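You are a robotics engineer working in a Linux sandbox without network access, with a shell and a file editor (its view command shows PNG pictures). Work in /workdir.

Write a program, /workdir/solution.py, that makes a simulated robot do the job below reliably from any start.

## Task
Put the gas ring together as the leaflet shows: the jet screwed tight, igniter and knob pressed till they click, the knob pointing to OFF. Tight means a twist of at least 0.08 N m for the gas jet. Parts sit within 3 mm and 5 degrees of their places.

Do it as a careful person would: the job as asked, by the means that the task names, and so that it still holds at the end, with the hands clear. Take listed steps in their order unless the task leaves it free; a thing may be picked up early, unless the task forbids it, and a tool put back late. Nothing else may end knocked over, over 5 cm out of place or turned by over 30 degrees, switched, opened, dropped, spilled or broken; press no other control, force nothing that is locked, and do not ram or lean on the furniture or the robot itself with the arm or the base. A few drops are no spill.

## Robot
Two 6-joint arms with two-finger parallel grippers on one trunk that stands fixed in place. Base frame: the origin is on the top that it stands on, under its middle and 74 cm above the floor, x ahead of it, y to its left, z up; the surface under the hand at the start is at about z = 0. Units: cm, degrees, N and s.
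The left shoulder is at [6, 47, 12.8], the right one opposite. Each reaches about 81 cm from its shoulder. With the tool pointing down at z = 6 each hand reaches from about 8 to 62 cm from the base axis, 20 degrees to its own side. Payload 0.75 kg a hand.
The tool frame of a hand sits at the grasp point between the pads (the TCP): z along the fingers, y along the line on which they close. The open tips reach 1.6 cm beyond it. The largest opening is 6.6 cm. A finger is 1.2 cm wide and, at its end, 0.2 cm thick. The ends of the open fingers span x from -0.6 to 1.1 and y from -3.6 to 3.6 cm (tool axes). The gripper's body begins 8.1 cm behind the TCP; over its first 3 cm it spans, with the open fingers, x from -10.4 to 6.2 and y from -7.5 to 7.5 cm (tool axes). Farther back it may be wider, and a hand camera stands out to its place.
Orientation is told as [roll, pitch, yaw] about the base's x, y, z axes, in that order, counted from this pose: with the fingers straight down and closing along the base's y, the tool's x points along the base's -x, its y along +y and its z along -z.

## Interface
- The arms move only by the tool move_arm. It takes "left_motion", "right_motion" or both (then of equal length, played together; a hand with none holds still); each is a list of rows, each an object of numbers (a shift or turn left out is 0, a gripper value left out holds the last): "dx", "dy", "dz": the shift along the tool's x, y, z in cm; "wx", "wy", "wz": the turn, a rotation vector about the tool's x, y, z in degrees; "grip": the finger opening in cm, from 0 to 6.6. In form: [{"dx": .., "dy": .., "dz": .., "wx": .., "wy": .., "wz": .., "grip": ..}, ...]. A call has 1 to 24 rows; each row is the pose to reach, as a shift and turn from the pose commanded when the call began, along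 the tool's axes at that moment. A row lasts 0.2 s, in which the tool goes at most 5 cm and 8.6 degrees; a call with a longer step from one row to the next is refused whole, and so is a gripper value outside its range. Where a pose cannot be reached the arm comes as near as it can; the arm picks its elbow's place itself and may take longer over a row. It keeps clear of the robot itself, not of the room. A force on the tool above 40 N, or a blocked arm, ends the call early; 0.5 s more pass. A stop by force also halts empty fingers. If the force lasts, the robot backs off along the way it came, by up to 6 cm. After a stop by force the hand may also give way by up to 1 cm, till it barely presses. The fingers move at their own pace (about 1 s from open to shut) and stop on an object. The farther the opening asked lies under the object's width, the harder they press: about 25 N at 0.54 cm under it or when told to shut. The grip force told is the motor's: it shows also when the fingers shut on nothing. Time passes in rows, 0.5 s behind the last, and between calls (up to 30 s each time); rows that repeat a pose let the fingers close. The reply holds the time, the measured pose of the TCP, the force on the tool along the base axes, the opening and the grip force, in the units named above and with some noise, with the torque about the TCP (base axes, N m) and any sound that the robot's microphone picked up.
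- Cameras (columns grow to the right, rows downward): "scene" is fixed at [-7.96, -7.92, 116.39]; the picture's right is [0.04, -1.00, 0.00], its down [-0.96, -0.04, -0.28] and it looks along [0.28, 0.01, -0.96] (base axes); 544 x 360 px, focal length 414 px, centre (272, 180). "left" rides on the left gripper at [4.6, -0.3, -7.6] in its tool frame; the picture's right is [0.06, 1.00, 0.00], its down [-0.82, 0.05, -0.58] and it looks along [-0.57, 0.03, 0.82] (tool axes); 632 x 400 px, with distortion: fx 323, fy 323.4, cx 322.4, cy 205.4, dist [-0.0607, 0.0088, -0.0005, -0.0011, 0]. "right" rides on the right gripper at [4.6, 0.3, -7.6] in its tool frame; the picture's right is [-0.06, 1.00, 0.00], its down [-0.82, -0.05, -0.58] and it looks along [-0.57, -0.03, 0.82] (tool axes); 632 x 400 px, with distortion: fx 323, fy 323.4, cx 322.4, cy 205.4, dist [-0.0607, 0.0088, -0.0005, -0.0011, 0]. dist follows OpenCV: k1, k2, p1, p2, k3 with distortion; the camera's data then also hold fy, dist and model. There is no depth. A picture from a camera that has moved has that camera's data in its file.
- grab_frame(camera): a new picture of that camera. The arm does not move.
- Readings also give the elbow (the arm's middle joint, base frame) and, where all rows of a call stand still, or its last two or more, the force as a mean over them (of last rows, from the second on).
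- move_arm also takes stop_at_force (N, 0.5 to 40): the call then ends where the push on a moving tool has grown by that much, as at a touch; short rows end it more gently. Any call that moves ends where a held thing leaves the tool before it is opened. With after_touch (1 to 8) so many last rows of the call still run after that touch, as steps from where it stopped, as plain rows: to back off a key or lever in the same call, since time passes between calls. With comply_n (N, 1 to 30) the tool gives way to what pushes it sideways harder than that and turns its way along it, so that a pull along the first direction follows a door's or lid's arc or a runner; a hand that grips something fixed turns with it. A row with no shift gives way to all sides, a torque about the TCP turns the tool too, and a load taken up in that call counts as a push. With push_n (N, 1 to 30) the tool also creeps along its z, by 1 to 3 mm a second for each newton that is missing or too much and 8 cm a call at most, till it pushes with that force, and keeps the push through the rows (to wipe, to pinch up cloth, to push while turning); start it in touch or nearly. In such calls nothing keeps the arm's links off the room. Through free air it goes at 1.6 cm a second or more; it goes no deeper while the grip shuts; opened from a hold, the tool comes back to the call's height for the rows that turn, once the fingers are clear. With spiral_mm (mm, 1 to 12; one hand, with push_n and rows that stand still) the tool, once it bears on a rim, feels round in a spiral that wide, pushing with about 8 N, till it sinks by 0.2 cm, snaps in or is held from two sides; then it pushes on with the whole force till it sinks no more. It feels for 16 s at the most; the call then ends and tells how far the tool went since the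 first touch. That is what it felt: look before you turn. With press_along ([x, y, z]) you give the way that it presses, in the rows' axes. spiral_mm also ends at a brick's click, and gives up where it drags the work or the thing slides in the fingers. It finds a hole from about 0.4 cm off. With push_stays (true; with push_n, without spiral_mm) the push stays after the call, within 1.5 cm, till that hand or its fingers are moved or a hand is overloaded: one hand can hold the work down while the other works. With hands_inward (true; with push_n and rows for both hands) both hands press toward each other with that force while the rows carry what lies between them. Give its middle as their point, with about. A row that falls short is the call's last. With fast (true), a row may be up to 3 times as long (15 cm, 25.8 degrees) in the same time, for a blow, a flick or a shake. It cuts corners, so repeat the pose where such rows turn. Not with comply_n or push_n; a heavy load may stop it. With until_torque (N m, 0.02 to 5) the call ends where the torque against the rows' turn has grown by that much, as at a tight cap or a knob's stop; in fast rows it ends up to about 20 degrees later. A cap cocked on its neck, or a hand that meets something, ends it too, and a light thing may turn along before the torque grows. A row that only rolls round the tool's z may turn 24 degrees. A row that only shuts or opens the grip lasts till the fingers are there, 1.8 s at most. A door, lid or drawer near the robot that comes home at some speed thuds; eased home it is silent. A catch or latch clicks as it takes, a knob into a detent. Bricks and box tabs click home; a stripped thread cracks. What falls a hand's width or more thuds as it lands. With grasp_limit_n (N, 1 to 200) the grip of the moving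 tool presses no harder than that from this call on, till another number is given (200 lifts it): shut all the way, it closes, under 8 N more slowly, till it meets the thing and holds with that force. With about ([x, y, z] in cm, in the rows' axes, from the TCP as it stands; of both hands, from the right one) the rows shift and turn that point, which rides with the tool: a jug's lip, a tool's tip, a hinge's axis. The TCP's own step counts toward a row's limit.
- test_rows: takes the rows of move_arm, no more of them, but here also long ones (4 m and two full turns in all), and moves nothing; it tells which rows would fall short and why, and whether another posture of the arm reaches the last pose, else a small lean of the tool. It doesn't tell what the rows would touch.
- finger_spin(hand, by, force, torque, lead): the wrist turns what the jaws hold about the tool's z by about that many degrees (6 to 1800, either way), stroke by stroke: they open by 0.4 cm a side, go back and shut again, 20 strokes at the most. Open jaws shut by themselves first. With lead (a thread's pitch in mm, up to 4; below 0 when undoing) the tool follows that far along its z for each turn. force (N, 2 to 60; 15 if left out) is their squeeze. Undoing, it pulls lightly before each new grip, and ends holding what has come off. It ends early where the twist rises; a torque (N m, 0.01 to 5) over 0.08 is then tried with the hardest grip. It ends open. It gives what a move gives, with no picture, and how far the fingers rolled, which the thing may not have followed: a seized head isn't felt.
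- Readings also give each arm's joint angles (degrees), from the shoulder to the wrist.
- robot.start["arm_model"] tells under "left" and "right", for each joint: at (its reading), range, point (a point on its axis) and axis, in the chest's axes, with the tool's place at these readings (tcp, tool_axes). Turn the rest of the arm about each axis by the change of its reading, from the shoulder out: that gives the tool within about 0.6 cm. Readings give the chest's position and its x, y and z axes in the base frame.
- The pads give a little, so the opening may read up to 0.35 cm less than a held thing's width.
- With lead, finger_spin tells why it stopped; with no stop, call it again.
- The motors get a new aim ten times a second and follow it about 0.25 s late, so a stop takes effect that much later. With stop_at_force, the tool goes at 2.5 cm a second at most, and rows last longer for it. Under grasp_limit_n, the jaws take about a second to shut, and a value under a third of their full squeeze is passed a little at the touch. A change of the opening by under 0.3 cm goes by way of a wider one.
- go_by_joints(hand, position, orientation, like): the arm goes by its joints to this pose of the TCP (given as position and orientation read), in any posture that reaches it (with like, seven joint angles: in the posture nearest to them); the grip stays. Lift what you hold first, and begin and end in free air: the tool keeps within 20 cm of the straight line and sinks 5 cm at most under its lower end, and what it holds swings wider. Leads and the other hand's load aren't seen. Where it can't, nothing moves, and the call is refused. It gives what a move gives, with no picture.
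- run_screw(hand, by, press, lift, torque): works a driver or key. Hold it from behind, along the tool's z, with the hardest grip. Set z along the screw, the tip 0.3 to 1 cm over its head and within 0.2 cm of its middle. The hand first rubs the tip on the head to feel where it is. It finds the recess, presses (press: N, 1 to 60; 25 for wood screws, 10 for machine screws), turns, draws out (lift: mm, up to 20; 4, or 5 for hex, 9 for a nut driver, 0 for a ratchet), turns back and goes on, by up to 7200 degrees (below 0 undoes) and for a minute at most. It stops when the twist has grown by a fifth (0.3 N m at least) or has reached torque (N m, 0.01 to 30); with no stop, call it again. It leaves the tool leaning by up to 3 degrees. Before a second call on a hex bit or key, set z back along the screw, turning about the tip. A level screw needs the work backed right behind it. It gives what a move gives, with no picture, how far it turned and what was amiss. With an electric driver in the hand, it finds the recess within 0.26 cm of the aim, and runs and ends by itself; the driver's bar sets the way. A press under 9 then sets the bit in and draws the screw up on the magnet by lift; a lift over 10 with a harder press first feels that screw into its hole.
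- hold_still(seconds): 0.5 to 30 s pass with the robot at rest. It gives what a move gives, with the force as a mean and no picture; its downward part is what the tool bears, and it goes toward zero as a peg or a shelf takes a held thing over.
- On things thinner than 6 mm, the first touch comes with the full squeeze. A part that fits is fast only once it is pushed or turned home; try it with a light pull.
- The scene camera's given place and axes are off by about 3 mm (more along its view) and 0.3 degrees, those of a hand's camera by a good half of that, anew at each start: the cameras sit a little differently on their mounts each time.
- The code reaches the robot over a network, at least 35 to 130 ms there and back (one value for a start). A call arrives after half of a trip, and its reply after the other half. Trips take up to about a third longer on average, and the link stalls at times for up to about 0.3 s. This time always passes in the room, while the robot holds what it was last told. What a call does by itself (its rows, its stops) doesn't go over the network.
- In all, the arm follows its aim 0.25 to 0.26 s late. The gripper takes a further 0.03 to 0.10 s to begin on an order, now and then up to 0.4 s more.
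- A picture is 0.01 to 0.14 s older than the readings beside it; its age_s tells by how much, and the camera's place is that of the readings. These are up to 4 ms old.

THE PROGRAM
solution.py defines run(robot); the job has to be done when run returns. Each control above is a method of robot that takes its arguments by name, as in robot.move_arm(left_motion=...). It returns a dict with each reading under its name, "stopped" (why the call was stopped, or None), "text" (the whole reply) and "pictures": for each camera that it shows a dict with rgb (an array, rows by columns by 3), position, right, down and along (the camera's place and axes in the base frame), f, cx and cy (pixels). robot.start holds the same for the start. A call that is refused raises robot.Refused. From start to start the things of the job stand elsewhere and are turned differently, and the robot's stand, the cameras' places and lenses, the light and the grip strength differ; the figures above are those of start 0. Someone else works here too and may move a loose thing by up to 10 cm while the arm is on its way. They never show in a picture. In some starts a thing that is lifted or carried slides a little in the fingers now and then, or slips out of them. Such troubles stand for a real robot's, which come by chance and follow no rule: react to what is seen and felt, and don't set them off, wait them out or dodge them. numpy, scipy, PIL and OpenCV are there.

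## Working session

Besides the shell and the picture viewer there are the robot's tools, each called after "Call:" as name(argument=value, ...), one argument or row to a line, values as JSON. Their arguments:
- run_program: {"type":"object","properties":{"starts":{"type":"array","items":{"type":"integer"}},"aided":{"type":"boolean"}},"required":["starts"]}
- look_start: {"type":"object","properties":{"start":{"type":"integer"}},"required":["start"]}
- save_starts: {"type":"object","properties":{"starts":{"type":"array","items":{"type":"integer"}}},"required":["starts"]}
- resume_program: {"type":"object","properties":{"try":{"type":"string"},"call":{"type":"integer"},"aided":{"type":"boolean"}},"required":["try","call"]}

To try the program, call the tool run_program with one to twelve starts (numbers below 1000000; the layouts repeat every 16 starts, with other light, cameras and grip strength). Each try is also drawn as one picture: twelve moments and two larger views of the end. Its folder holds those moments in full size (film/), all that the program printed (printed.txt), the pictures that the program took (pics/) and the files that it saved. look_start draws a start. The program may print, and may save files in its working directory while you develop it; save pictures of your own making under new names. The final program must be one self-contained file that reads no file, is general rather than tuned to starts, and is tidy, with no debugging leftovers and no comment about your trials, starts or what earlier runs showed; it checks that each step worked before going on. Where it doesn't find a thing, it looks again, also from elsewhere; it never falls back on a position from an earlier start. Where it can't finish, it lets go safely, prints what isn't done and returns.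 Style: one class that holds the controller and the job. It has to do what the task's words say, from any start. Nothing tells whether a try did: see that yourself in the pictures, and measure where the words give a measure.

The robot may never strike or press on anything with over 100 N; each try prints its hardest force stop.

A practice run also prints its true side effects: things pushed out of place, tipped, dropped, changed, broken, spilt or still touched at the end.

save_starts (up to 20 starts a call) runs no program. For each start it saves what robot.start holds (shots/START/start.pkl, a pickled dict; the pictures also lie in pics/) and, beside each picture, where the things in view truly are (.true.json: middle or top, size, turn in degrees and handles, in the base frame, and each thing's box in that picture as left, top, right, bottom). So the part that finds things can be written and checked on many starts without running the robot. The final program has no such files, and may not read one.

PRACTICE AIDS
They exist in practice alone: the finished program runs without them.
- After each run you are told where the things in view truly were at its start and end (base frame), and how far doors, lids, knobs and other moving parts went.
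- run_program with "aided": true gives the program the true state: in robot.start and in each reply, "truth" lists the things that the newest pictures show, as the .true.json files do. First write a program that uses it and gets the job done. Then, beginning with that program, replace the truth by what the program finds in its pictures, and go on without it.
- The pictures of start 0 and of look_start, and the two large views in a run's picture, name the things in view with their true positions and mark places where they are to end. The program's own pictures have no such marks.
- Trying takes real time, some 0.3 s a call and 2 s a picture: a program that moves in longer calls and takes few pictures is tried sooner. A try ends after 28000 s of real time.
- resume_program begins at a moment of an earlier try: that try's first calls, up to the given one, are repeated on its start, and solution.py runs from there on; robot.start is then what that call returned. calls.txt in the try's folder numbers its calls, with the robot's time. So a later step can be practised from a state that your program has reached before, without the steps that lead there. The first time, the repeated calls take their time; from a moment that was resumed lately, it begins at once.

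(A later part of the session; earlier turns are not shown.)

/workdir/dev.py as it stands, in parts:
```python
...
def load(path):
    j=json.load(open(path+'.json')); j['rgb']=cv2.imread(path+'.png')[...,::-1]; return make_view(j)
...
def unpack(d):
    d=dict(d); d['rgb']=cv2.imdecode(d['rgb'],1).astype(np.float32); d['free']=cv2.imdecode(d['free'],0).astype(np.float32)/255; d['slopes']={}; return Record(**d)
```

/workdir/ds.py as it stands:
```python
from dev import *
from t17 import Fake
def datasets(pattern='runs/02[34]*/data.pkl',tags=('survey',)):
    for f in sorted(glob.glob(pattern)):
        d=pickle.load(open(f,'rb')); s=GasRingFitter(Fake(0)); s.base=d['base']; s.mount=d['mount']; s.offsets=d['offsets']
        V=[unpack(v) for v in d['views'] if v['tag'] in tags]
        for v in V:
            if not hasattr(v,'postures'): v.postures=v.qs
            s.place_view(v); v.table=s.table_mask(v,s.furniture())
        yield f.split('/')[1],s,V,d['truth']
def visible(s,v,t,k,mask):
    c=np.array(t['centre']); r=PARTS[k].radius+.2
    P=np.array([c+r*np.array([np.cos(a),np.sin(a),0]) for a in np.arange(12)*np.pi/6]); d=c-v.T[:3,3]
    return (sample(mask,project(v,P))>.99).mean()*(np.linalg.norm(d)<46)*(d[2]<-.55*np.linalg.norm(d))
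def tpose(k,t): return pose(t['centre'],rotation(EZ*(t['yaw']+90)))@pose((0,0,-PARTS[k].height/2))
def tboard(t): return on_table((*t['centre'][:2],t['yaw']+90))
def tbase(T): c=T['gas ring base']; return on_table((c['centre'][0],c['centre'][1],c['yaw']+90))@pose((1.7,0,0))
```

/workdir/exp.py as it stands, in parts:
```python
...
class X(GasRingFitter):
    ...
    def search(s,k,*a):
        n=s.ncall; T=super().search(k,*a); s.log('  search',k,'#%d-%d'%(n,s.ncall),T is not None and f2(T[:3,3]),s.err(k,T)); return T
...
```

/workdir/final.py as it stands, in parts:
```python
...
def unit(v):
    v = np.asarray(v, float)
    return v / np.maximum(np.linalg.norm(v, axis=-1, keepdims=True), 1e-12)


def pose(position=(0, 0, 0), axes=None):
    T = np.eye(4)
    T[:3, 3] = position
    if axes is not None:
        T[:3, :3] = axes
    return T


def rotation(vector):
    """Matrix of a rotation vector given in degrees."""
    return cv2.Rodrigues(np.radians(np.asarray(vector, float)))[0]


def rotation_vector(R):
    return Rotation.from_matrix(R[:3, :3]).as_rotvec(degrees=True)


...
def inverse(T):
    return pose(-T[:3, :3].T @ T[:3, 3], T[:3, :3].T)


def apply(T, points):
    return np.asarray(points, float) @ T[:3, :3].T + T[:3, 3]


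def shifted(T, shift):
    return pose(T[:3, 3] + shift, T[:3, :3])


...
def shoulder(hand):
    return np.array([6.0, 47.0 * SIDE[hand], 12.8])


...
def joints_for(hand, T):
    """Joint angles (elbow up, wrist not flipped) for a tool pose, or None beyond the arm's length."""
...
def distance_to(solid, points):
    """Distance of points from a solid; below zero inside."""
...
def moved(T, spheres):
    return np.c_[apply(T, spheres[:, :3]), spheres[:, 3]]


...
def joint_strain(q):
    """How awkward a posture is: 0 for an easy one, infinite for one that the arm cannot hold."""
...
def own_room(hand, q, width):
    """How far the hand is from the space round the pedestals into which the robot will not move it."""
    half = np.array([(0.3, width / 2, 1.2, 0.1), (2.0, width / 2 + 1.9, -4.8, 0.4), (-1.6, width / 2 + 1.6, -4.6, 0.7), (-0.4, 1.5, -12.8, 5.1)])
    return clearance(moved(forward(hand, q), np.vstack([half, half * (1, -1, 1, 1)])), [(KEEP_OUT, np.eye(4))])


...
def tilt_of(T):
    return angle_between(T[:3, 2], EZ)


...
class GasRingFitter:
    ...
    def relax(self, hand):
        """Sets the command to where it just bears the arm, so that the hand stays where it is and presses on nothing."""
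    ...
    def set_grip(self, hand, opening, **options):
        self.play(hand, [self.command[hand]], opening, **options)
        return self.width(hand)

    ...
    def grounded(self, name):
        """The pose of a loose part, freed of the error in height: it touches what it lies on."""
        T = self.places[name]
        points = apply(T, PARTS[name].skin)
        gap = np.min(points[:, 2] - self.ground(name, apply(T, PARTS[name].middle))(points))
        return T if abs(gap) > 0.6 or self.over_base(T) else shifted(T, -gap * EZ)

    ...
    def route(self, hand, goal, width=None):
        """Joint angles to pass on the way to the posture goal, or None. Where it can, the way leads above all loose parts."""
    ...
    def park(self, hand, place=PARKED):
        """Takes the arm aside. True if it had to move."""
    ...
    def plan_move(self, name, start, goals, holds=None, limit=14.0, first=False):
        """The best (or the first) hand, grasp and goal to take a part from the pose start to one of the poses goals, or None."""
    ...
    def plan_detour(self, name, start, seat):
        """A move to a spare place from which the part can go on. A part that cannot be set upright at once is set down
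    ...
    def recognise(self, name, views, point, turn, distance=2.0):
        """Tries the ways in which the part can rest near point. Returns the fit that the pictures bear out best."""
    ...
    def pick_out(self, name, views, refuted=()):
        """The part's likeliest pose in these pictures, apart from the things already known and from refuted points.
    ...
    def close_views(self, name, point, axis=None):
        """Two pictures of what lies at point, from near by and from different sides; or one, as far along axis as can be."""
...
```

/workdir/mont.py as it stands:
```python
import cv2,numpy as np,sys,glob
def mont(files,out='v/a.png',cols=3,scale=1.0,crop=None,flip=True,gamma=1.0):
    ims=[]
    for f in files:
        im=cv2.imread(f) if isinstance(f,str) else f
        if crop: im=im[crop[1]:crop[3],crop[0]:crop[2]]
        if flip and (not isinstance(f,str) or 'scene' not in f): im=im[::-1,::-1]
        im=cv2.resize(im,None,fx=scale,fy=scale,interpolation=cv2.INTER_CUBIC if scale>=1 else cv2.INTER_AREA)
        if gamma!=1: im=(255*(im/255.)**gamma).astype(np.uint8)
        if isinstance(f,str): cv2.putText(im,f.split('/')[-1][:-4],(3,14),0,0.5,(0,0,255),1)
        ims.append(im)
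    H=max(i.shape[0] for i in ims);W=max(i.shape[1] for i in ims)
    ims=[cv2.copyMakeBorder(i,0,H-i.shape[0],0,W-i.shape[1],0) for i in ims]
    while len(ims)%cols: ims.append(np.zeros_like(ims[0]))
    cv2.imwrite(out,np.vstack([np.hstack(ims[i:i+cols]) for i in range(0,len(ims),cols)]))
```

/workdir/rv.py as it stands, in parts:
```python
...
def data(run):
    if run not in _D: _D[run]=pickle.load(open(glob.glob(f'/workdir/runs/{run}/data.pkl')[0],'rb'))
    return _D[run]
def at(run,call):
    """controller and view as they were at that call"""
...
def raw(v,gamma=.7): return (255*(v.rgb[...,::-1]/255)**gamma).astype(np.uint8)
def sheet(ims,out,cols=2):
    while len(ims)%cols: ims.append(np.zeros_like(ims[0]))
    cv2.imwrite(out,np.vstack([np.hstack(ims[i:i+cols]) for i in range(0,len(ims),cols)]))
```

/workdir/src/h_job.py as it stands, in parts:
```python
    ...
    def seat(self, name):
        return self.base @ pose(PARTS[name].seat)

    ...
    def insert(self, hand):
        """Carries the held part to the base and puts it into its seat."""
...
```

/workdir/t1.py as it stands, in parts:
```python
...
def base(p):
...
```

```bash
cd /workdir && cat src/c_models.py | sed -n 60,163p
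```

```text
                   prism("black", fin, -0.28, 0.28, T @ turned(EX, 90)),
                   lathe("black", [(0, 0), (0.52, 0), (0.52, 1.76), (0, 1.76)], apply(T, (FOOT, FOOT, 0))[:2], [1])]
    return solids


def spot(colour, radius, z, at=(0, 0)):
    return lathe(colour, [(0, z), (radius, z), (radius, z + 0.002), (0, z + 0.002)], at, [2])


JET_BARREL = 1.22
POINTER = rectangle(0.3, 1.66, -0.137, 0.137)
SHAPES = {
    "gas jet": [lathe("brass", [(0, 0), (0.83, 0), (0.83, JET_BARREL), (0.62, JET_BARREL), (0.3, 1.66), (0, 1.66)], rims=[1, 2, 4]),
                lathe("black", [(0, -0.002), (0.42, -0.002), (0.42, 0), (0, 0)], rims=[1])],
    "drip bowl": [lathe("black", [(1.7, 0), (5.85, 0), (6.9, 1.5), (7.59, 1.5), (7.59, 1.63), (6.74, 1.63), (5.71, 0.13),
                                  (1.9, 0.13), (1.9, 1.6), (1.7, 1.6)], rims=[3, 4, 5, 6, 8]),
                  spot("hole", 0.8, 0.13, (SOCKET_X, 0))],
    "igniter": [lathe("white", [(0, 0.7), (0.5, 0.7), (0.5, 2.75), (0.4, 2.85), (0, 2.85)], rims=[1, 2]),
                lathe("steel", [(0, 0), (0.31, 0), (0.31, 0.7), (0, 0.7)], rims=[1]),
                lathe("steel", [(0, 2.85), (0.105, 2.85), (0.105, 3.36), (0, 3.36)], rims=[2])],
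    "burner body": [lathe("steel", [(1.16, 0), (1.6, 0), (1.6, 2.21), (3.0, 2.21), (3.0, 2.79), (2.3, 2.79), (2.3, 3.2),
                                    (2.02, 3.38), (2.02, 2.79), (1.16, 2.79)])],
    "flame crown": [lathe("brass", [(2.425, 0), (3.0, 0), (3.0, 1.22), (2.425, 1.22)])],
    "burner cover": [lathe("black", [(0, 0), (2.3, 0), (2.3, 0.65), (2.985, 0.65), (2.985, 1.17), (2.7, 1.4), (0, 1.4)], rims=[1, 3, 4])],
    "pan support": support_solids(),
    "control knob": [lathe("black", [(0, 0), (1.885, 0), (1.885, 0.46), (1.76, 0.66), (0, 0.66)], rims=[1, 2]),
                     lathe("black", [(0, 0.66), (0.7, 0.66), (0.7, 1.55), (0, 1.55)], rims=[], outlined=False),
                     prism("black", rectangle(-1.73, 1.73, -0.445, 0.445), 0.66, 2.3),
                     block("white", upright(POINTER, 2.3, 2.302), loop(POINTER, 2.302))]}


def hold(point, width, opening, yaws=range(0, 360, 15), tilts=range(-70, 71, 5), pad=(0.35, 1.05), cost=0.0):
    """A way to grip a part: the point of it between the pads, its width there, how far the fingers open, the tool's turns
    and tilts on the part, and the tool's x and z at that point. tools are the tool's poses in the part's frame."""
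    angles, pad = list(itertools.product(yaws, tilts)), np.array([pad[0], 0, pad[1]])
    tools = np.array([pose(point, rotation(yaw * EZ) @ rotation(tilt * EY) @ TOOL_DOWN) @ pose(-pad) for yaw, tilt in angles])
    return Record(point=point, width=width, opening=opening, angles=angles, tools=tools, pad=pad, cost=cost)


ANY_TURN, ANY_TILT = range(0, 360, 15), range(-175, 181, 5)
SPINNING = hold((0, 0, 0.8), 1.66, 3.4, tilts=(0,), pad=(0, 1.05))
# In the leaflet's order. seat: the part's place in the base's frame; turns: the turns about its axis that it may have there;
# entry: how far above its seat the part first meets something; home: how far above its rest it surely has gone in.
PARTS = {
    "gas jet": Record(seat=(0, 0, 5.62), turns=ANY_TURN, entry=0.7, home=0.15,
                      holds=[SPINNING, hold((0, 0, 0.8), 1.66, 3.4, tilts=ANY_TILT, cost=0.7),
                             hold((0, 0, 0.7), 1.66, 3.4, tilts=ANY_TILT, pad=(0.35, 1.25), cost=1.2)]),
    "drip bowl": Record(seat=(0, 0, WELL_FLOOR), turns=(0,), entry=1.45, home=0.5, holds=[hold((0, 0, 1.15), 4.0, 5.6)]),
    "igniter": Record(seat=(SOCKET_X, 0, SOCKET_TOP - 0.7), turns=ANY_TURN, entry=0.7, home=0.25,
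                      holds=[hold((0, 0, 2.2), 1.0, 2.8), hold((0, 0, 2.1), 1.0, 2.8, pad=(0.35, 1.42), cost=0.5)]),
    "burner body": Record(seat=(0, 0, WELL_FLOOR), turns=ANY_TURN, entry=1.6, home=0.6, holds=[hold((0, 0, 2.7), 6.0, 6.6)]),
    "flame crown": Record(seat=(0, 0, 7.43), turns=ANY_TURN, entry=0.6, home=0.33, holds=[hold((0, 0, 0.9), 6.0, 6.6)]),
    "burner cover": Record(seat=(0, 0, 8.05), turns=ANY_TURN, entry=0.65, home=0.4, holds=[hold((0, 0, 1.1), 5.97, 6.6)]),
    "pan support": Record(seat=(0, 0, DECK + 0.12), turns=(0, 90, 180, 270), entry=0.4, home=0.2,
                          holds=[hold(apply(turned(EZ, a), (6.2, 0, 3.55)), 4.77, 6.2, (a + 90, a + 270), range(-15, 16, 5))
                                 for a in (0, 90, 180, 270)]),
    "control knob": Record(seat=(SPINDLE_X, 0, 6.2), turns=(0,), entry=1.35, home=0.25,
                           holds=[hold((0, 0, 1.4), 1.4, 3.2, (0, 180), range(-30, 31, 5)),
                                  hold((0, 0, 1.55), 1.4, 3.2, (0, 180), (-50, -45, -40, -35, 35, 40, 45, 50), cost=1.0)])}


def skin(solids, spacing):
    """Points all over the solids of revolution, and along the edges of the blocks."""
    def along(a, b):
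        return np.linspace(a, b, int(np.linalg.norm(b - a) / spacing) + 2)

    points = []
    for solid in solids:
        if solid.faces is not None:
            points += [along(a, b) for a, b in solid.lines]
            continue
        for r, z in np.vstack([along(a, b)[1:] for a, b in zip(solid.profile, np.roll(solid.profile, -1, 0))]):
            points.append(solid.at + circle(r, z, int(2 * np.pi * r / spacing) + 1))
    return np.vstack(points)


JET, BOWL, IGNITER, BODY, CROWN, COVER, SUPPORT, KNOB = PARTS
for _name, _part in PARTS.items():
    _part.solids = SHAPES[_name]
    _part.height = max(solid.high[2] for solid in _part.solids)
    _part.radius = max(solid.high[0] for solid in _part.solids)
    _part.middle = _part.height / 2 * EZ
    _part.round = len(_part.turns) > 4
    _part.skin = skin(_part.solids, 0.08 + 0.04 * _part.radius)
    _part.spheres = np.insert(skin(_part.solids, 0.5 + 0.2 * _part.radius), 3, 0.1, axis=1)

# The tilts at which each part can rest.
RESTS = {"gas jet": (0, 90, 143, 180), "drip bowl": (0,), "igniter": (0, 90), "burner body": (0, 57, 180), "flame crown": (0,),
         "burner cover": (0,), "pan support": (0,), "control knob": (0,)}
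# The tilts at which a fallen part may be set down on its way back to upright, the best first.
DETOURS = {JET: (0, 20, 90), IGNITER: (0, 90), BODY: (0, 57)}
# Further grips that serve only to take a part to a better place.
DETOUR_HOLDS = {IGNITER: [hold((0, 0, 1.8), 1.0, 2.8, tilts=range(-125, 126, 5), pad=(0.35, 1.25))],
                KNOB: [hold((0, 0, 1.6), 3.46, 5.2, (90, 270), range(-30, 31, 5), cost=2.0)]}
# How far above its seat a part rests before it is screwed or pressed home.
LOOSE = {JET: 0.38, IGNITER: 0.1, KNOB: 0.1}
CLICKING = (IGNITER, KNOB)
# The wrist's stroke and the length of the jet's thread in degrees, and the twist (N m) that a tight jet withstands.
STROKE, THREAD, TIGHT = 288, 1080, 0.09
# The part that guides another into its seat.
GUIDES = {BODY: BOWL, CROWN: BODY, COVER: CROWN}
# What tells how a part is turned: pairs of points on its mark and beside it.
MARKS = {BOWL: (circle(0.62, 0.13) + (SOCKET_X, 0, 0), circle(0.98, 0.13) + (SOCKET_X, 0, 0)),
         KNOB: ([(x, 0, 2.3) for x in (0.6, 0.9, 1.2, 1.5)], [(-x, 0, 2.3) for x in (0.6, 0.9, 1.2, 1.5)])}
```

```bash
cd /workdir && cut -c1-210 runs/044_start221/log.txt | head -50; cat runs/044_start221/calls.txt | sed -n 60,90p | cut -c1-160
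```

```text
scene base [37.03 8.97] #5
calib [37.78 8.84] [-2.16 -0.79 0.63 5.10 -2.44 -0.85] [-0.54 -0.02 0.11 0.56 -2.01 2.65]
survey: wall-base 63.7 boards 2 missing []
    pan support [41.75 39.85 1.09] 
    drip bowl [46.03 -24.94 0.86] 
    flame crown [31.66 -32.76 0.92] 
    burner cover [21.68 -7.50 -0.03] 
    burner body [17.30 -21.56 -0.07] 
    control knob [23.23 38.32 1.00] 
    gas jet [16.41 34.94 -0.03] 
    igniter [39.82 26.63 -0.10] 
CHECKPOINT 68 gas jet t=114 real=322
located gas jet #74 [16.38 35.04 0.19] 
approach gas jet left tilt 0 cost 1.5 pad [0.   1.05] goal [37.78 8.84 5.62] T0 real=377
  down q0.00  miss [0.08 -0.04 4.07 0.16 -0.29 0.43] #76 F[-0.30 0.00 1.30] w3.38
!! TROUBLE in try_part #76 the gas jet is not where it was
  examine failed gas jet #80 2 [16.38 35.04 0.19] 
    #83 t=179.1 ["left hand out of reach, approached as far as the arm can: row 24 (row 24: the arm would meet the robot's body; short by 3.3 cm and 1.0 degrees)"]
!! TROUBLE in try_part #83 the left arm was stopped on its way
    #85 t=181.1 ["left hand out of reach, approached as far as the arm can: row 3 (row 3: the arm would meet the robot's body; short by 3.1 cm and 1.0 degrees)"]
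!! TROUBLE in try_part #85 the left arm was stopped on its way
    #87 t=183.0 ["left hand out of reach, approached as far as the arm can: row 3 (row 3: the arm would meet the robot's body; short by 3.3 cm and 1.0 degrees)"]
!! TROUBLE in try_part #87 the left arm was stopped on its way
    #89 t=185.0 ["left hand out of reach, approached as far as the arm can: row 3 (row 3: the arm would meet the robot's body; short by 3.3 cm and 1.0 degrees)"]
!! TROUBLE in try_part #89 the left arm was stopped on its way
    #91 t=187.0 ["left hand out of reach, approached as far as the arm can: row 3 (row 3: the arm would meet the robot's body; short by 3.2 cm and 1.0 degrees)"]
!! TROUBLE in try_part #91 the left arm was stopped on its way
    #93 t=189.0 ["left hand out of reach, approached as far as the arm can: row 3 (row 3: the arm would meet the robot's body; short by 3.3 cm and 1.0 degrees)"]
!! TROUBLE in try_part #93 the left arm was stopped on its way
    #95 t=190.9 ["left hand out of reach, approached as far as the arm can: row 3 (row 3: the arm would meet the robot's body; short by 3.2 cm and 1.0 degrees)"]
!! TROUBLE in try_part #95 the left arm was stopped on its way
    #97 t=192.9 ["left hand out of reach, approached as far as the arm can: row 3 (row 3: the arm would meet the robot's body; short by 3.3 cm and 1.0 degrees)"]
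!! TROUBLE in try_part #97 the left arm was stopped on its way
    #99 t=194.9 ["left hand out of reach, approached as far as the arm can: row 3 (row 3: the arm would meet the robot's body; short by 3.2 cm and 1.0 degrees)"]
!! TROUBLE in try_part #99 the left arm was stopped on its way
Traceback (most recent call last):
  File "/workdir/exp.py", line 116, in dev_run
    s.run()
    ~~~~~^^
  File "/tmp/_all_1000.py", line 2129, in run
    self.attempt(self.park, hand)
    ~~~~~~~~~~~~^^^^^^^^^^^^^^^^^
  File "/workdir/exp.py", line 48, in attempt
    s.trouble0=s.trouble; s.trouble=None; r=super().attempt(step,*a)
                                            ~~~~~~~~~~~~~~~^^^^^^^^^
  File "/tmp/_all_1000.py", line 2066, in attempt
    return step(*arguments)
  File "/tmp/_all_1000.py", line 1317, in park
    self.relax(hand)
    ~~~~~~~~~~^^^^^^
60 102.8 s move_arm
61 102.8 s grab_frame
62 104.3 s move_arm
63 104.3 s grab_frame
64 107.8 s move_arm
65 108.0 s grab_frame
66 109.7 s move_arm
67 113.7 s move_arm
68 113.7 s grab_frame
69 147.5 s move_arm
70 149.9 s move_arm
71 149.9 s grab_frame
72 155.4 s move_arm
73 156.1 s move_arm
74 156.2 s grab_frame
75 163.0 s move_arm
76 163.1 s grab_frame
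77 165.4 s move_arm
78 165.4 s grab_frame
79 170.3 s move_arm
80 170.3 s grab_frame
81 173.6 s move_arm
82 173.6 s grab_frame
83 179.1 s move_arm
84 179.9 s go_by_joints
85 181.1 s move_arm
86 181.9 s go_by_joints
87 183.0 s move_arm
88 183.8 s go_by_joints
89 185.0 s move_arm
90 185.8 s go_by_joints
```

```bash
cd /workdir && cat solution.py; ls runs/045_start216; cut -c1-250 runs/045_start216/printed.txt | head -30;  cut -c1-200 runs/044_start216/log.txt | head -14
```

```text
import sys; sys.path.insert(0,'/workdir')
from exp import *
class Z(X):
    def note(s,r):
        print(s.ncall+1,r['left_joint angles'],r['left_position'],r['left_contact_force'],(r['stopped'] or '')[:40]); return super().note(r)
def run(robot):
    s=Z(robot); print(robot.start['left_joint angles'],robot.start['left_position'])
    print([np.round(q,0) for q in s.route('left',joints_for('left',pose(PARKED,TOOL_DOWN)))])
    s.find_base(); s.attempt(s.calibrate)
calls.txt
film
film.png
log.txt
pics
printed.txt
solution.py
[63.9, 50.5, 0.0, 9.2, 0.0, 122.5, 63.5] [28.93, 0.27, 22.49]
[array([ 12., -12., 105.,  -0.,  87.,  12.])]
1 [63.9, 50.9, 0.0, 8.2, 0.0, 123.0, 63.5] [28.93, 0.28, 22.49] [-0.6, 0.2, 0.1] 
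2 [11.4, -11.7, 0.0, 104.3, 0.2, 87.6, 11.4] [35.09, 41.07, 22.05] [2.9, -0.8, 0.9] 
3 [11.4, -11.8, 0.0, 104.5, 0.2, 87.5, 11.4] [34.99, 41.12, 21.98] [3.7, -0.5, 1.1] 
4 [11.4, -11.8, 0.0, 104.5, 0.3, 87.5, 11.4] [34.98, 41.12, 21.98] [3.1, -1.1, 1.5] 
6 [69.0, 30.2, 0.0, 47.1, 9.7, 106.3, 70.8] [20.3, 0.83, 22.64] [-2.1, 4.2, -2.0] 
8 [72.7, 30.5, 0.0, 55.0, 0.1, 94.5, 22.8] [20.91, -1.04, 18.03] [0.6, -1.5, 1.0] 
10 [69.0, 30.2, 0.0, 50.7, -8.2, 111.7, -33.3] [24.75, 5.45, 21.19] [-1.7, 2.7, -1.9] 
12 [63.3, 32.8, 0.0, 51.5, 18.9, 89.5, 109.0] [24.12, -3.37, 18.99] [-0.9, 1.2, 0.4] 
14 [11.3, -11.6, 0.0, 104.2, -0.1, 87.2, 11.5] [35.24, 41.21, 22.05] [2.8, -0.3, 0.8] 
15 [11.3, -11.7, 0.0, 104.4, -0.1, 87.2, 11.5] [35.18, 41.21, 21.99] [3.5, -0.6, 0.7] 
17 [11.3, -11.8, 0.0, 104.5, -0.1, 87.2, 11.5] [35.16, 41.22, 21.97] [2.3, -0.2, 0.9] 
19 [11.3, -11.8, 0.0, 104.5, -0.2, 87.2, 11.5] [35.14, 41.23, 21.97] [1.3, 0.1, 1.0] 
21 [11.3, -11.9, 0.0, 104.6, -0.2, 87.2, 11.5] [35.12, 41.25, 21.97] [1.4, -0.1, 0.0] 
23 [11.3, -11.9, 0.0, 104.6, -0.2, 87.1, 11.5] [35.11, 41.26, 21.97] [1.1, -0.1, 0.2] 
    #2 t=4.6 ['stopped in row 12 (left hand): the arm was blocked; the commanded pose is now the measured one']
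scene base [29.29 -6.93] #5
    #9 t=12.8 ['left hand out of reach, approached as far as the arm can: row 1 (row 1: joint 3, 5 at its end (1 is at the shoulder); short by 0.5 cm and 0.0 degrees)']
    #14 t=18.8 ['left hand out of reach, approached as far as the arm can: row 2 (row 2: joint 3, 5 at its end (1 is at the shoulder); short by 0.5 cm and 1.0 degrees)']
    #17 t=20.9 ['left hand out of reach, approached as far as the arm can: row 1 (row 1: joint 3, 5 at its end (1 is at the shoulder); short by 1.0 cm and 3.0 degrees)']
!! TROUBLE in get_ready #17 the left arm was stopped on its way
scene base [29.29 -6.93] #20
calib [29.58 -6.32] [0.74 0.06 0.29 -1.78 0.27 0.56] [-1.30 -0.27 0.01 2.99 1.76 -3.34]
survey: wall-base 64.3 boards 2 missing []
    pan support [36.56 30.07 0.57] 
    drip bowl [38.22 -46.64 1.08] 
    flame crown [23.46 -31.41 0.93] 
    burner cover [13.40 -25.42 0.74] 
    burner body [19.95 -49.08 0.85] 
```

```bash
cd /workdir && cat > t68.py <<'EOF'
from rv import *
s,v=at('044_start221',82)
d=data('044_start221')
s.wall=s.base[1,3]+63.7
vs=[unpack(p) for p in d['views'] if p['call'] in (78,80)]
f=s.pick_out(JET,vs,[np.array([16.38,35.04,1])]); print(f.belief,f.T[:3,3],tilt_of(f.T), np.linalg.norm((f.T[:3,3]-shoulder('left'))[:2]))
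print(s.places[JET][:3,3])
g=s.recognise(JET,[v],apply(f.T,PARTS[JET].middle),0); print(g.quality,g.T[:3,3],tilt_of(g.T))
s.places[JET]=g.T
t=time.time()
for lim in (8.5,18,40):
    p=s.plan_move(JET,s.grounded(JET),[s.seat(JET)],limit=lim); print(lim,p and (p.hand,p.cost,p.tilt),time.time()-t)
p=s.plan_detour(JET,s.grounded(JET),s.seat(JET)); print(p and (p.hand,p.cost,p.tilt),time.time()-t)
sheet([raw(x) for x in vs+[v]],'v/a.png')
EOF
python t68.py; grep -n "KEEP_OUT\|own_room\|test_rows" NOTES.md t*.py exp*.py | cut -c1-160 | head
```

```text
0.7202111347619183 [17.18 41.59  0.17] 1.1715479468788654 12.417764250380705
[17.18 41.59  0.17]
0.910917353535165 [17.09 41.65  0.11] 0.40224200703517293
8.5 ('left', np.float64(4.238584075631708), 20) 1.1842997074127197
18 ('left', np.float64(4.238584075631708), 20) 2.3687472343444824
40 ('left', np.float64(4.238584075631708), 20) 3.5504138469696045
('left', np.float64(4.624728677914541), 20) 14.842074155807495
```

```bash
cd /workdir && cat > t69.py <<'EOF'
from rv import *
s,v=at('044_start221',82)
s.wall=s.base[1,3]+63.7
s.busy='left'; s.width=lambda h:6.6
post=dict(v.postures); s.joints=lambda h: post[h]
point=apply(s.places[JET],PARTS[JET].middle)
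post.update(at('044_start221',80)[1].postures)
def travel(h,T,g=None):
    q=joints_for(h,T); r=s.route(h,q,g); st=[post[h]]+r
    for a,b in zip(st,st[1:]):
        print(np.round(a),np.round(b)); print([round(float(own_room(h,x-s.offsets[h],6.6)),1) for x in np.linspace(a,b,14)])
    print('tool',T[:3,3]); post[h]=q
s.travel=travel; s.look=lambda h:None
s.close_views(JET,point)
print(np.round(v.postures['left']))
EOF
python t69.py; ls runs/044_start221/film
```

```text
[ 62. -13. 141.  -8.  65. 156.] [ 62. -18. 137.  -8.  74. 154.]
[1.5, 1.5, 1.5, 1.5, 1.5, 1.5, 1.5, 1.5, 1.5, 1.5, 1.5, 1.5, 1.5, 1.5]
[ 62. -18. 137.  -8.  74. 154.] [ 54. -24. 142.  -9.  75. 148.]
[1.5, 1.5, 1.5, 1.5, 1.5, 1.5, 1.5, 1.5, 1.5, 1.5, 1.5, 1.5, 1.5, 1.5]
[ 54. -24. 142.  -9.  75. 148.] [ 54. -23. 143.  -9.  72. 148.]
[1.5, 1.5, 1.5, 1.5, 1.5, 1.5, 1.5, 1.5, 1.5, 1.5, 1.5, 1.5, 1.5, 1.5]
tool [17.44 36.29  8.37]
[ 54. -23. 143.  -9.  72. 148.] [ 54. -27. 138.  -9.  82. 146.]
[1.5, 1.5, 1.5, 1.5, 1.5, 1.5, 1.5, 1.5, 1.5, 1.5, 1.5, 1.5, 1.5, 1.5]
[ 54. -27. 138.  -9.  82. 146.] [ 28. -17. 135.  -1.  92.  -2.]
[1.5, 1.5, 1.5, 1.5, 1.5, 1.5, 1.5, 1.5, 1.5, 1.5, 1.5, 1.5, 1.5, 1.5]
[ 28. -17. 135.  -1.  92.  -2.] [ 28.  -9. 141.  -1.  78.  -1.]
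[1.5, 1.5, 1.2, 0.9, 0.8, 0.8, 0.8, 0.8, 0.8, 0.8, 0.8, 0.7, 0.7, 0.6]
tool [18.17 40.82  5.95]
[ 54. -23. 144.  -9.  72. 148.]
00_0s.png
01_6s.png
02_18s.png
03_37s.png
04_52s.png
05_65s.png
06_76s.png
07_93s.png
08_104s.png
09_155s.png
10_179s.png
11_196s.png
```

View /workdir/runs/044_start221/film.png

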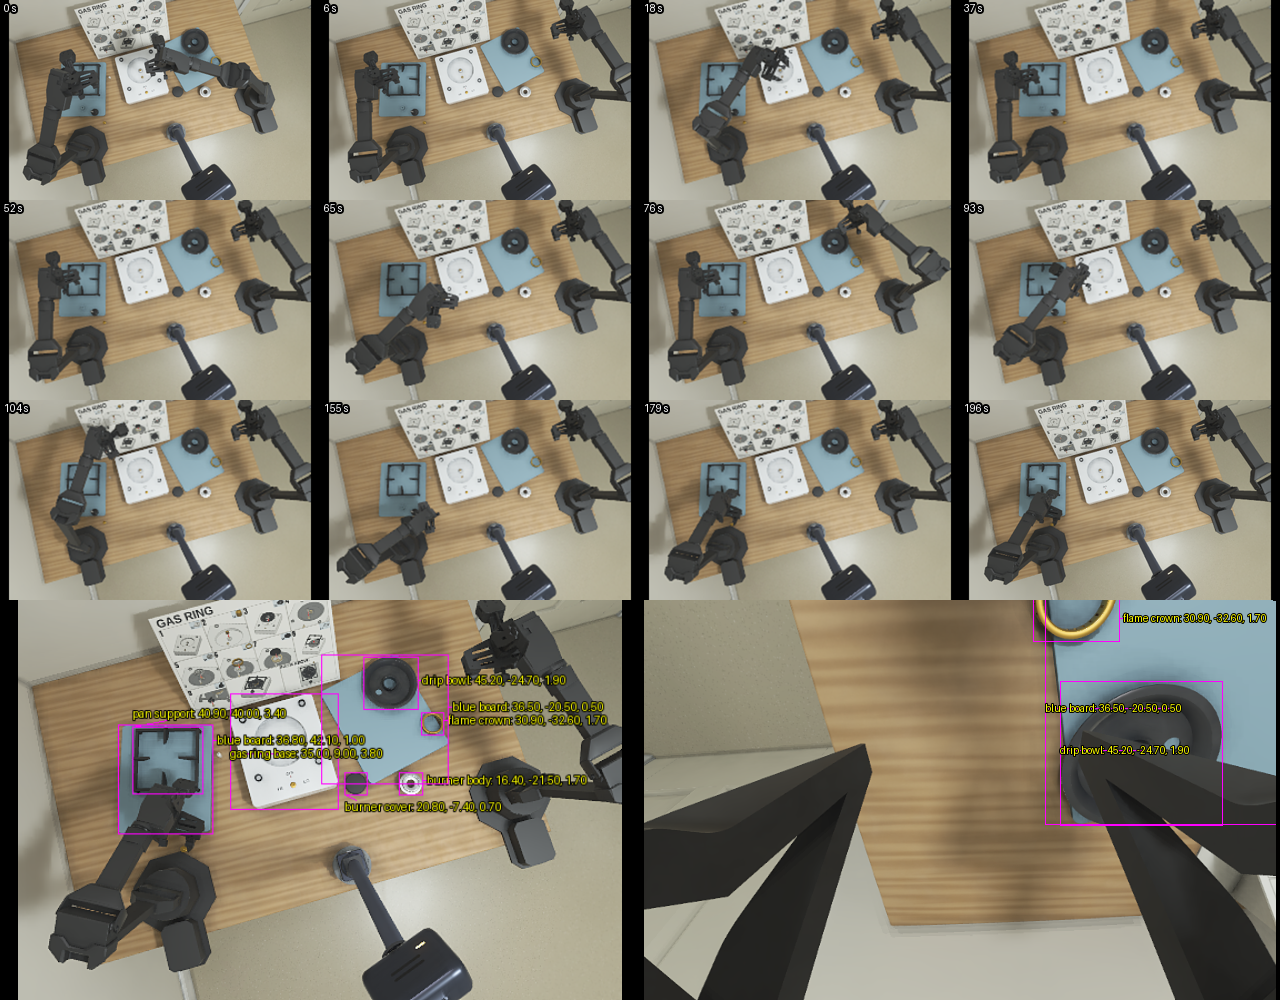

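```bash
cd /workdir && grep -l "test_rows" runs/*/solution.py *.py | head; for f in $(grep -l "test_rows" runs/*/solution.py | tail -1); do cat $f; ls $(dirname $f); done; grep -l "KEEP_OUT\|keep" t*.py | head
```

```text
runs/014_start2/solution.py
runs/015_start2/solution.py
runs/025_start0/solution.py
runs/025_start2/solution.py
import sys; sys.path.insert(0,'/workdir')
from exp import *
def run(robot):
    s=X(robot); h='left'; rng=np.random.default_rng(int(abs(robot.start['left_position'][0])*1000)); out=[]
    s.park(h); s.relax(h); C=s.command[h]
    def row(T):
        L=inverse(C)@T; return dict(zip(("dx","dy","dz","wx","wy","wz"),map(float,np.r_[L[:3,3],rotation_vector(L)])))
    while len(out)<260:
        az=rng.uniform(-95,15); u=rotation(az*EZ)[:,0]; z=rng.uniform(1.5,5)
        R=rotation(az*EZ)@rotation(rng.uniform(-15,60)*EY)@rotation(rng.normal(0,15)*EX)@rotation(rng.uniform(-165,165)*EZ)@TOOL_DOWN
        A,B=(pose(shoulder(h)*(1,1,0)+r*u+z*EZ,R) for r in (27,5))
        if joint_strain(joints_for(h,A))==np.inf: continue
        try: t=robot.test_rows(left_motion=[row(shifted(A,10*EZ)),row(A),row(B)])['text']
        except robot.Refused as e: t='REF '+str(e)
        out.append((A,B,t))
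    pickle.dump(out,open('probe.pkl','wb'))
calls.txt
film
film.png
log.txt
pics
printed.txt
probe.pkl
solution.py
```

```bash
cd /workdir && python - <<'EOF'
import pickle
o=pickle.load(open('runs/025_start0/probe.pkl','rb'))
for A,B,t in o[:4]: print(repr(t[:420]))
EOF
grep -l probe.pkl *.py
```

```text
"left hand would fall short: row 3 (row 3: the arm would meet the robot's body; short by 8.6 cm and 0.0 degrees; no clear posture reaches the last pose from here)"
"left hand would fall short: row 3 (row 3: the arm would meet the robot's body; short by 11.0 cm and 0.0 degrees; no clear posture reaches the last pose from here)"
"left hand would fall short: row 3 (row 3: the arm would meet the robot's body; short by 9.3 cm and 0.0 degrees; no clear posture reaches the last pose from here)"
"left hand would fall short: row 3 (row 3: the arm would meet the robot's body; short by 11.2 cm and 0.0 degrees; no clear posture reaches the last pose from here)"
t41.py
```

```bash
cd /workdir && cat t41.py; cat > solution.py <<'EOF'
import sys; sys.path.insert(0,'/workdir')
from exp import *
def run(robot):
    s=X(robot); h='left'; rng=np.random.default_rng(int(abs(robot.start['left_position'][0])*1000)); out=[]
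    s.park(h); s.relax(h); 
    def row(T,g):
        L=inverse(s.command[h])@T; return dict(zip(("dx","dy","dz","wx","wy","wz","grip"),map(float,np.r_[L[:3,3],rotation_vector(L),g])))
    for g in (6.6,3.0):
        s.set_grip(h,g); s.set_grip(h,g); n=len(out)
        while len(out)<n+170:
            az=rng.uniform(-95,15); u=rotation(az*EZ)[:,0]; z=rng.uniform(1.5,5) if rng.random()<.5 else rng.uniform(5,12)
            R=rotation(az*EZ)@rotation(rng.uniform(-5,50)*EY)@rotation(rng.normal(0,10)*EX)@rotation(rng.uniform(-165,165)*EZ)@TOOL_DOWN
            A,B=(pose(shoulder(h)*(1,1,0)+r*u+z*EZ,R) for r in (24,5))
            if joint_strain(joints_for(h,A))==np.inf: continue
            try: t=robot.test_rows(left_motion=[row(shifted(A,10*EZ),g),row(A,g),row(B,g)])['text']
            except robot.Refused as e: t='REF '+str(e)
            out.append((A,B,t,g))
    pickle.dump(out,open('probe.pkl','wb'))
EOF
```

```text
from dev import *
D=[x for f in glob.glob('runs/025*/probe.pkl') for x in pickle.load(open(f,'rb'))]
P=[]
for A,B,t in D:
    m=re.search(r"short: row 3 \(row 3: the arm would meet the robot's body; short by ([\d.]+) cm",t)
    if m: P.append(shifted(B,float(m[1])*unit(A[:3,3]-B[:3,3])))
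P=np.array(P); pickle.dump(P,open('bound.pkl','wb'))
S=shoulder('left')*(1,1,0); r=np.linalg.norm((P[:,:3,3]-S)[:,:2],axis=1); u=unit((P[:,:3,3]-S)*(1,1,0))
tilt=np.degrees(np.arcsin(-np.sum(P[:,:3,2]*u,1))); cx=np.sum(P[:,:3,0]*u,1); az=np.degrees(np.arctan2(u[:,1],u[:,0]))
for lo in range(-15,60,10):
    m=(tilt>=lo)&(tilt<lo+10); print(lo,[np.percentile(r[m&k],[0,50,100]).round(1) if (m&k).any() else None for k in (cx>.5,np.abs(cx)<=.5,cx<-.5)])
m=tilt>35
for lo in range(-100,20,20): k=m&(az>=lo)&(az<lo+20); print('az',lo,np.percentile(r[k],[0,50,100]))
for lo in (1.5,2.5,3.5): k=m&(P[:,2,3]>=lo)&(P[:,2,3]<lo+1); print('z',lo,np.percentile(r[k],[0,50,100]))
g=[clearance(moved(T,np.vstack([HAND_BODY,finger_spheres(6.6)])),[(PEDESTALS,np.eye(4))]) for T in P]; print(np.percentile(g,[0,10,50,90,100]))
```

Call:
run_program(
  starts=[221,2],
)

```text
start 221: the program ran to its end; ended at 20 s after 347 calls; force stops 0; side effects: none; picture: runs/046_start221/film.png
truly, at the start (base frame, cm): gas ring base middle [35.0, 9.0, 3.8], turned -90.0 degrees; drip bowl middle [45.2, -24.7, 1.9], turned -160.0 degrees; burner body middle [16.4, -21.5, 1.7], turned -100.0 degrees; flame crown middle [30.9, -32.6, 1.7], turned 114.0 degrees; burner cover middle [20.8, -7.4, 0.7], turned 176.0 degrees; pan support middle [40.9, 40.0, 3.4], turned -105.0 degrees; gas jet middle [15.6, 35.2, 0.9], turned 129.0 degrees; igniter middle [38.5, 26.2, 1.7], turned 139.0 degrees; control knob middle [22.4, 38.7, 2.2], turned -28.0 degrees; blue board middle [36.5, -20.5, 0.5], turned -78.0 degrees; leaflet middle [60.5, 9.0, 13.3], turned -90.0 degrees; blue board middle [36.8, 42.1, 1.0], turned -105.0 degrees
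truly, at the end (base frame, cm): gas ring base middle [35.0, 9.0, 3.8], turned -90.0 degrees; drip bowl middle [45.2, -24.7, 1.9], turned -160.0 degrees; burner body middle [16.4, -21.5, 1.7], turned -100.0 degrees; flame crown middle [30.9, -32.6, 1.7], turned 114.0 degrees; burner cover middle [20.8, -7.4, 0.7], turned 176.0 degrees; pan support middle [40.9, 40.0, 3.4], turned -105.0 degrees; gas jet middle [15.6, 35.2, 0.9], turned 129.0 degrees; igniter middle [38.5, 26.2, 1.7], turned 139.0 degrees; control knob middle [22.4, 38.7, 2.2], turned -28.0 degrees; blue board middle [36.8, 42.1, 1.0], turned -105.0 degrees; blue board middle [36.5, -20.5, 0.5], turned -78.0 degrees; leaflet middle [60.5, 9.0, 13.3], turned -90.0 degrees

start 2: the program ran to its end; ended at 40 s after 347 calls; force stops 0; side effects: none; picture: runs/046_start2/film.png
truly, at the start (base frame, cm): gas ring base middle [35.0, 4.0, 3.8], turned -90.0 degrees; drip bowl middle [48.7, -36.3, 1.9], turned 149.0 degrees; burner body middle [28.7, -31.5, 2.7], turned -65.0 degrees; flame crown middle [19.1, -21.1, 1.3], turned 148.0 degrees; burner cover middle [22.0, -40.8, 0.7], turned -102.0 degrees; pan support middle [34.4, 39.1, 3.4], turned 126.0 degrees; gas jet middle [15.7, 24.0, 0.9], turned -134.0 degrees; igniter middle [30.8, 19.3, 1.7], turned -6.0 degrees; control knob middle [17.4, 13.1, 1.2], turned 66.0 degrees; blue board middle [37.1, -28.2, 0.5], turned -72.0 degrees; leaflet middle [60.5, 4.0, 13.3], turned -90.0 degrees; blue board middle [33.9, 34.4, 1.0], turned -106.0 degrees
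truly, at the end (base frame, cm): gas ring base middle [35.0, 4.0, 3.8], turned -90.0 degrees; drip bowl middle [48.7, -36.3, 1.9], turned 149.0 degrees; burner body middle [28.7, -31.5, 2.7], turned -65.0 degrees; flame crown middle [19.1, -21.1, 1.3], turned 148.0 degrees; burner cover middle [22.0, -40.8, 0.7], turned -102.0 degrees; pan support middle [34.4, 39.1, 3.4], turned 126.0 degrees; gas jet middle [15.7, 24.0, 0.9], turned -134.0 degrees; igniter middle [30.8, 19.3, 1.7], turned -6.0 degrees; control knob middle [17.4, 13.1, 1.2], turned 66.0 degrees; blue board middle [33.9, 34.4, 1.0], turned -106.0 degrees; blue board middle [37.1, -28.2, 0.5], turned -72.0 degrees; leaflet middle [60.5, 4.0, 13.3], turned -90.0 degrees
```

```bash
cd /workdir && cat > t70.py <<'EOF'
from dev import *
D=[x for f in glob.glob('runs/046*/probe.pkl') for x in pickle.load(open(f,'rb'))]+[x+(6.6,) for f in glob.glob('runs/025*/probe.pkl') for x in pickle.load(open(f,'rb'))]
P=[];W=[]
for A,B,t,g in D:
    m=re.search(r"short: row 3 \(row 3: the arm would meet the robot's body; short by ([\d.]+) cm",t)
    if m: P.append(shifted(B,float(m[1])*unit(A[:3,3]-B[:3,3]))); W.append(g)
P=np.array(P); W=np.array(W); print(len(D),len(P))
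def room(T,w):
    half = np.array([(0.3, w / 2, 1.2, 0.1), (2.0, w / 2 + 1.9, -4.8, 0.4), (-1.6, w / 2 + 1.6, -4.6, 0.7), (-0.4, 1.5, -12.8, 5.1)])
    sp=moved(T, np.vstack([half, half * (1, -1, 1, 1)]))
    d=distance_to(KEEP_OUT[0],sp[:,:3]-0)-sp[:,3]
    return d.min(),d.argmin()%4
R=np.array([room(T,w) for T,w in zip(P,W)])
for w in (6.6,3.0):
  for lo,hi in ((0,5),(5,8),(8,10),(10,13)):
    m=(W==w)&(P[:,2,3]>=lo)&(P[:,2,3]<hi); print(w,lo,m.sum(),np.percentile(R[m,0],[0,10,50,90,100]).round(2) if m.any() else '')
pickle.dump((P,W),open('bound2.pkl','wb'))
EOF
python t70.py
```

```text
1200 1094
6.6 0 625 [-1.71 -0.45  0.34  0.9   2.23]
6.6 5 65 [-0.64 -0.03  0.66  1.17  1.57]
6.6 8 55 [-0.92 -0.19  0.36  0.92  1.12]
6.6 10 36 [-0.58 -0.32  0.36  1.2   1.68]
3.0 0 167 [-1.17 -0.55  0.3   0.79  2.62]
3.0 5 63 [-0.57  0.03  0.64  1.29  1.81]
3.0 8 38 [-0.96 -0.51  0.13  0.87  1.1 ]
3.0 10 45 [-0.7  -0.2   0.36  1.13  1.32]
```

```bash
cd /workdir && cat > t71.py <<'EOF'
from dev import *
P,W=pickle.load(open('bound2.pkl','rb'))
S=shoulder('left')*(1,1,0)
def pts(h):
    # h: K x (x,y,z,r,finger?) 
    out=[]
    for x,y,z,r,f in h:
        for sg in (1,-1):
            loc=np.c_[np.full(len(P),x),sg*(y+f*W/2),np.full(len(P),z)]
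            out.append(np.c_[np.einsum('nij,nj->ni',P[:,:3,:3],loc)+P[:,:3,3]-S,np.full(len(P),r)])
    return np.array(out)
def cyl(p,R,H,ro,cx,cy):
    a=np.hypot(p[...,0]-cx,p[...,1]-cy)-R+ro; b=p[...,2]-H+ro
    return np.hypot(np.maximum(a,0),np.maximum(b,0))+np.minimum(np.maximum(a,b),0)-ro
def box(p,X,Y,H,ro):
    q=np.stack([np.abs(p[...,0])-X+ro,np.abs(p[...,1])-Y+ro,p[...,2]-H+ro],-1)
    return np.linalg.norm(np.maximum(q,0),axis=-1)+np.minimum(q.max(-1),0)-ro
h0=np.array([(0.3,0,1.2,0.1),(2.0,1.9,-4.8,0.4),(-1.6,1.6,-4.6,0.7),(-0.4,1.5,-12.8,5.1),(0,6,-9,2),(5,0,-8,2),(-9,0,-12,3)]); F=[1,1,1,0,0,0,0]
rng=np.random.default_rng(0)
for name,f,x0 in (('cyl',cyl,[11.5,9.4,.5,0,0]),('box',box,[10.5,10.5,9,4])):
  best=None
  for trial in range(5):
    def res(x):
        h=np.c_[x[len(x0):].reshape(-1,4),F]; p=pts(h); return (f(p,*x[:len(x0)])-p[...,3]).min(0)
    st=np.r_[x0,h0.ravel()]+rng.normal(0,.5,len(x0)+h0.size)*(trial>0)
    r=least_squares(lambda x:np.r_[res(x),.05*(x-st)],st,loss='soft_l1',f_scale=.3,max_nfev=60)
    if best is None or r.cost<best[0]: best=(r.cost,r.x,res(r.x))
  print(name,best[0],best[1][:len(x0)].round(2),np.percentile(best[2],[0,2,10,50,90,98,100]).round(2)); print(best[1][len(x0):].reshape(-1,4).round(2))
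  e=best[2]; az=np.degrees(np.arctan2(*(P[:,1::-1,3]-S[1::-1]).T))
  print([round(float(np.median(e[(az>a)&(az<a+10)])),2) for a in range(-95,15,10)])
EOF
time python t71.py; python - <<'EOF'
import pickle,re,glob
v=[float(m[1]) for f in glob.glob('/workdir/runs/046*/probe.pkl') for x in pickle.load(open(f,'rb')) for m in [re.search(r"row 3: the arm would meet the robot's body; short by ([\d.]+)",x[2])] if m]
import collections; print(sorted(collections.Counter(v).items())[:60])
EOF
```

```text
cyl 65.18170656778301 [10.51  9.56  1.81  0.94 -0.37] [-1.73 -0.94 -0.62  0.01  0.54  0.88  1.37]
[[  0.16  -0.06   0.35   1.11]
 [  2.03   1.84  -4.63   0.99]
 [ -1.88   1.92  -3.5    0.61]
 [ -1.31   1.29 -10.34   4.93]
 [ -0.55   5.76  -9.98   2.97]
 [  7.31  -0.38  -9.     0.4 ]
 [-10.84  -0.83 -12.59   2.87]]
[0.26, -0.22, -0.36, -0.04, 0.06, 0.21, 0.15, 0.11, -0.12, -0.13, 0.01]
box 82.60555312177922 [10.77 10.06 11.83  7.22] [-1.96 -1.24 -0.65 -0.    0.69  1.22  1.98]
[[  0.18   0.23   0.15   1.36]
 [  2.01   2.06  -3.77   1.22]
 [ -2.37   2.43  -3.17   0.6 ]
 [ -0.4    1.5  -12.8    5.1 ]
 [ -0.38   7.38 -12.45   3.87]
 [  7.96  -0.25 -13.01   3.09]
 [ -7.37  -1.7  -12.61   3.41]]
[0.61, 0.07, -0.16, -0.17, -0.11, -0.06, -0.06, 0.02, 0.05, 0.04, 0.02]
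[(2.0, 1), (2.4, 2), (2.5, 3), (2.7, 2), (2.8, 5), (2.9, 2), (3.0, 3), (3.1, 4), (3.2, 4), (3.3, 1), (3.4, 3), (3.5, 7), (3.6, 1), (3.7, 1), (3.8, 2), (3.9, 1), (4.2, 2), (4.3, 1), (4.4, 4), (4.5, 2), (4.6, 1), (4.7, 3), (4.8, 5), (4.9, 4), (5.0, 1), (5.1, 1), (5.2, 5), (5.3, 6), (5.5, 4), (5.6, 2), (5.7, 1), (5.8, 5), (5.9, 2), (6.0, 1), (6.2, 1), (6.3, 1), (6.4, 5), (6.5, 2), (6.6, 2), (6.7, 4), (6.8, 3), (6.9, 3), (7.0, 2), (7.1, 6), (7.2, 6), (7.3, 7), (7.4, 6), (7.5, 9), (7.6, 9), (7.7, 10), (7.8, 9), (7.9, 11), (8.0, 14), (8.1, 22), (8.2, 12), (8.3, 15), (8.4, 20), (8.5, 15), (8.6, 17), (8.7, 20)]
real	0m15.438s
user	0m27.059s
sys	0m0.054s
```

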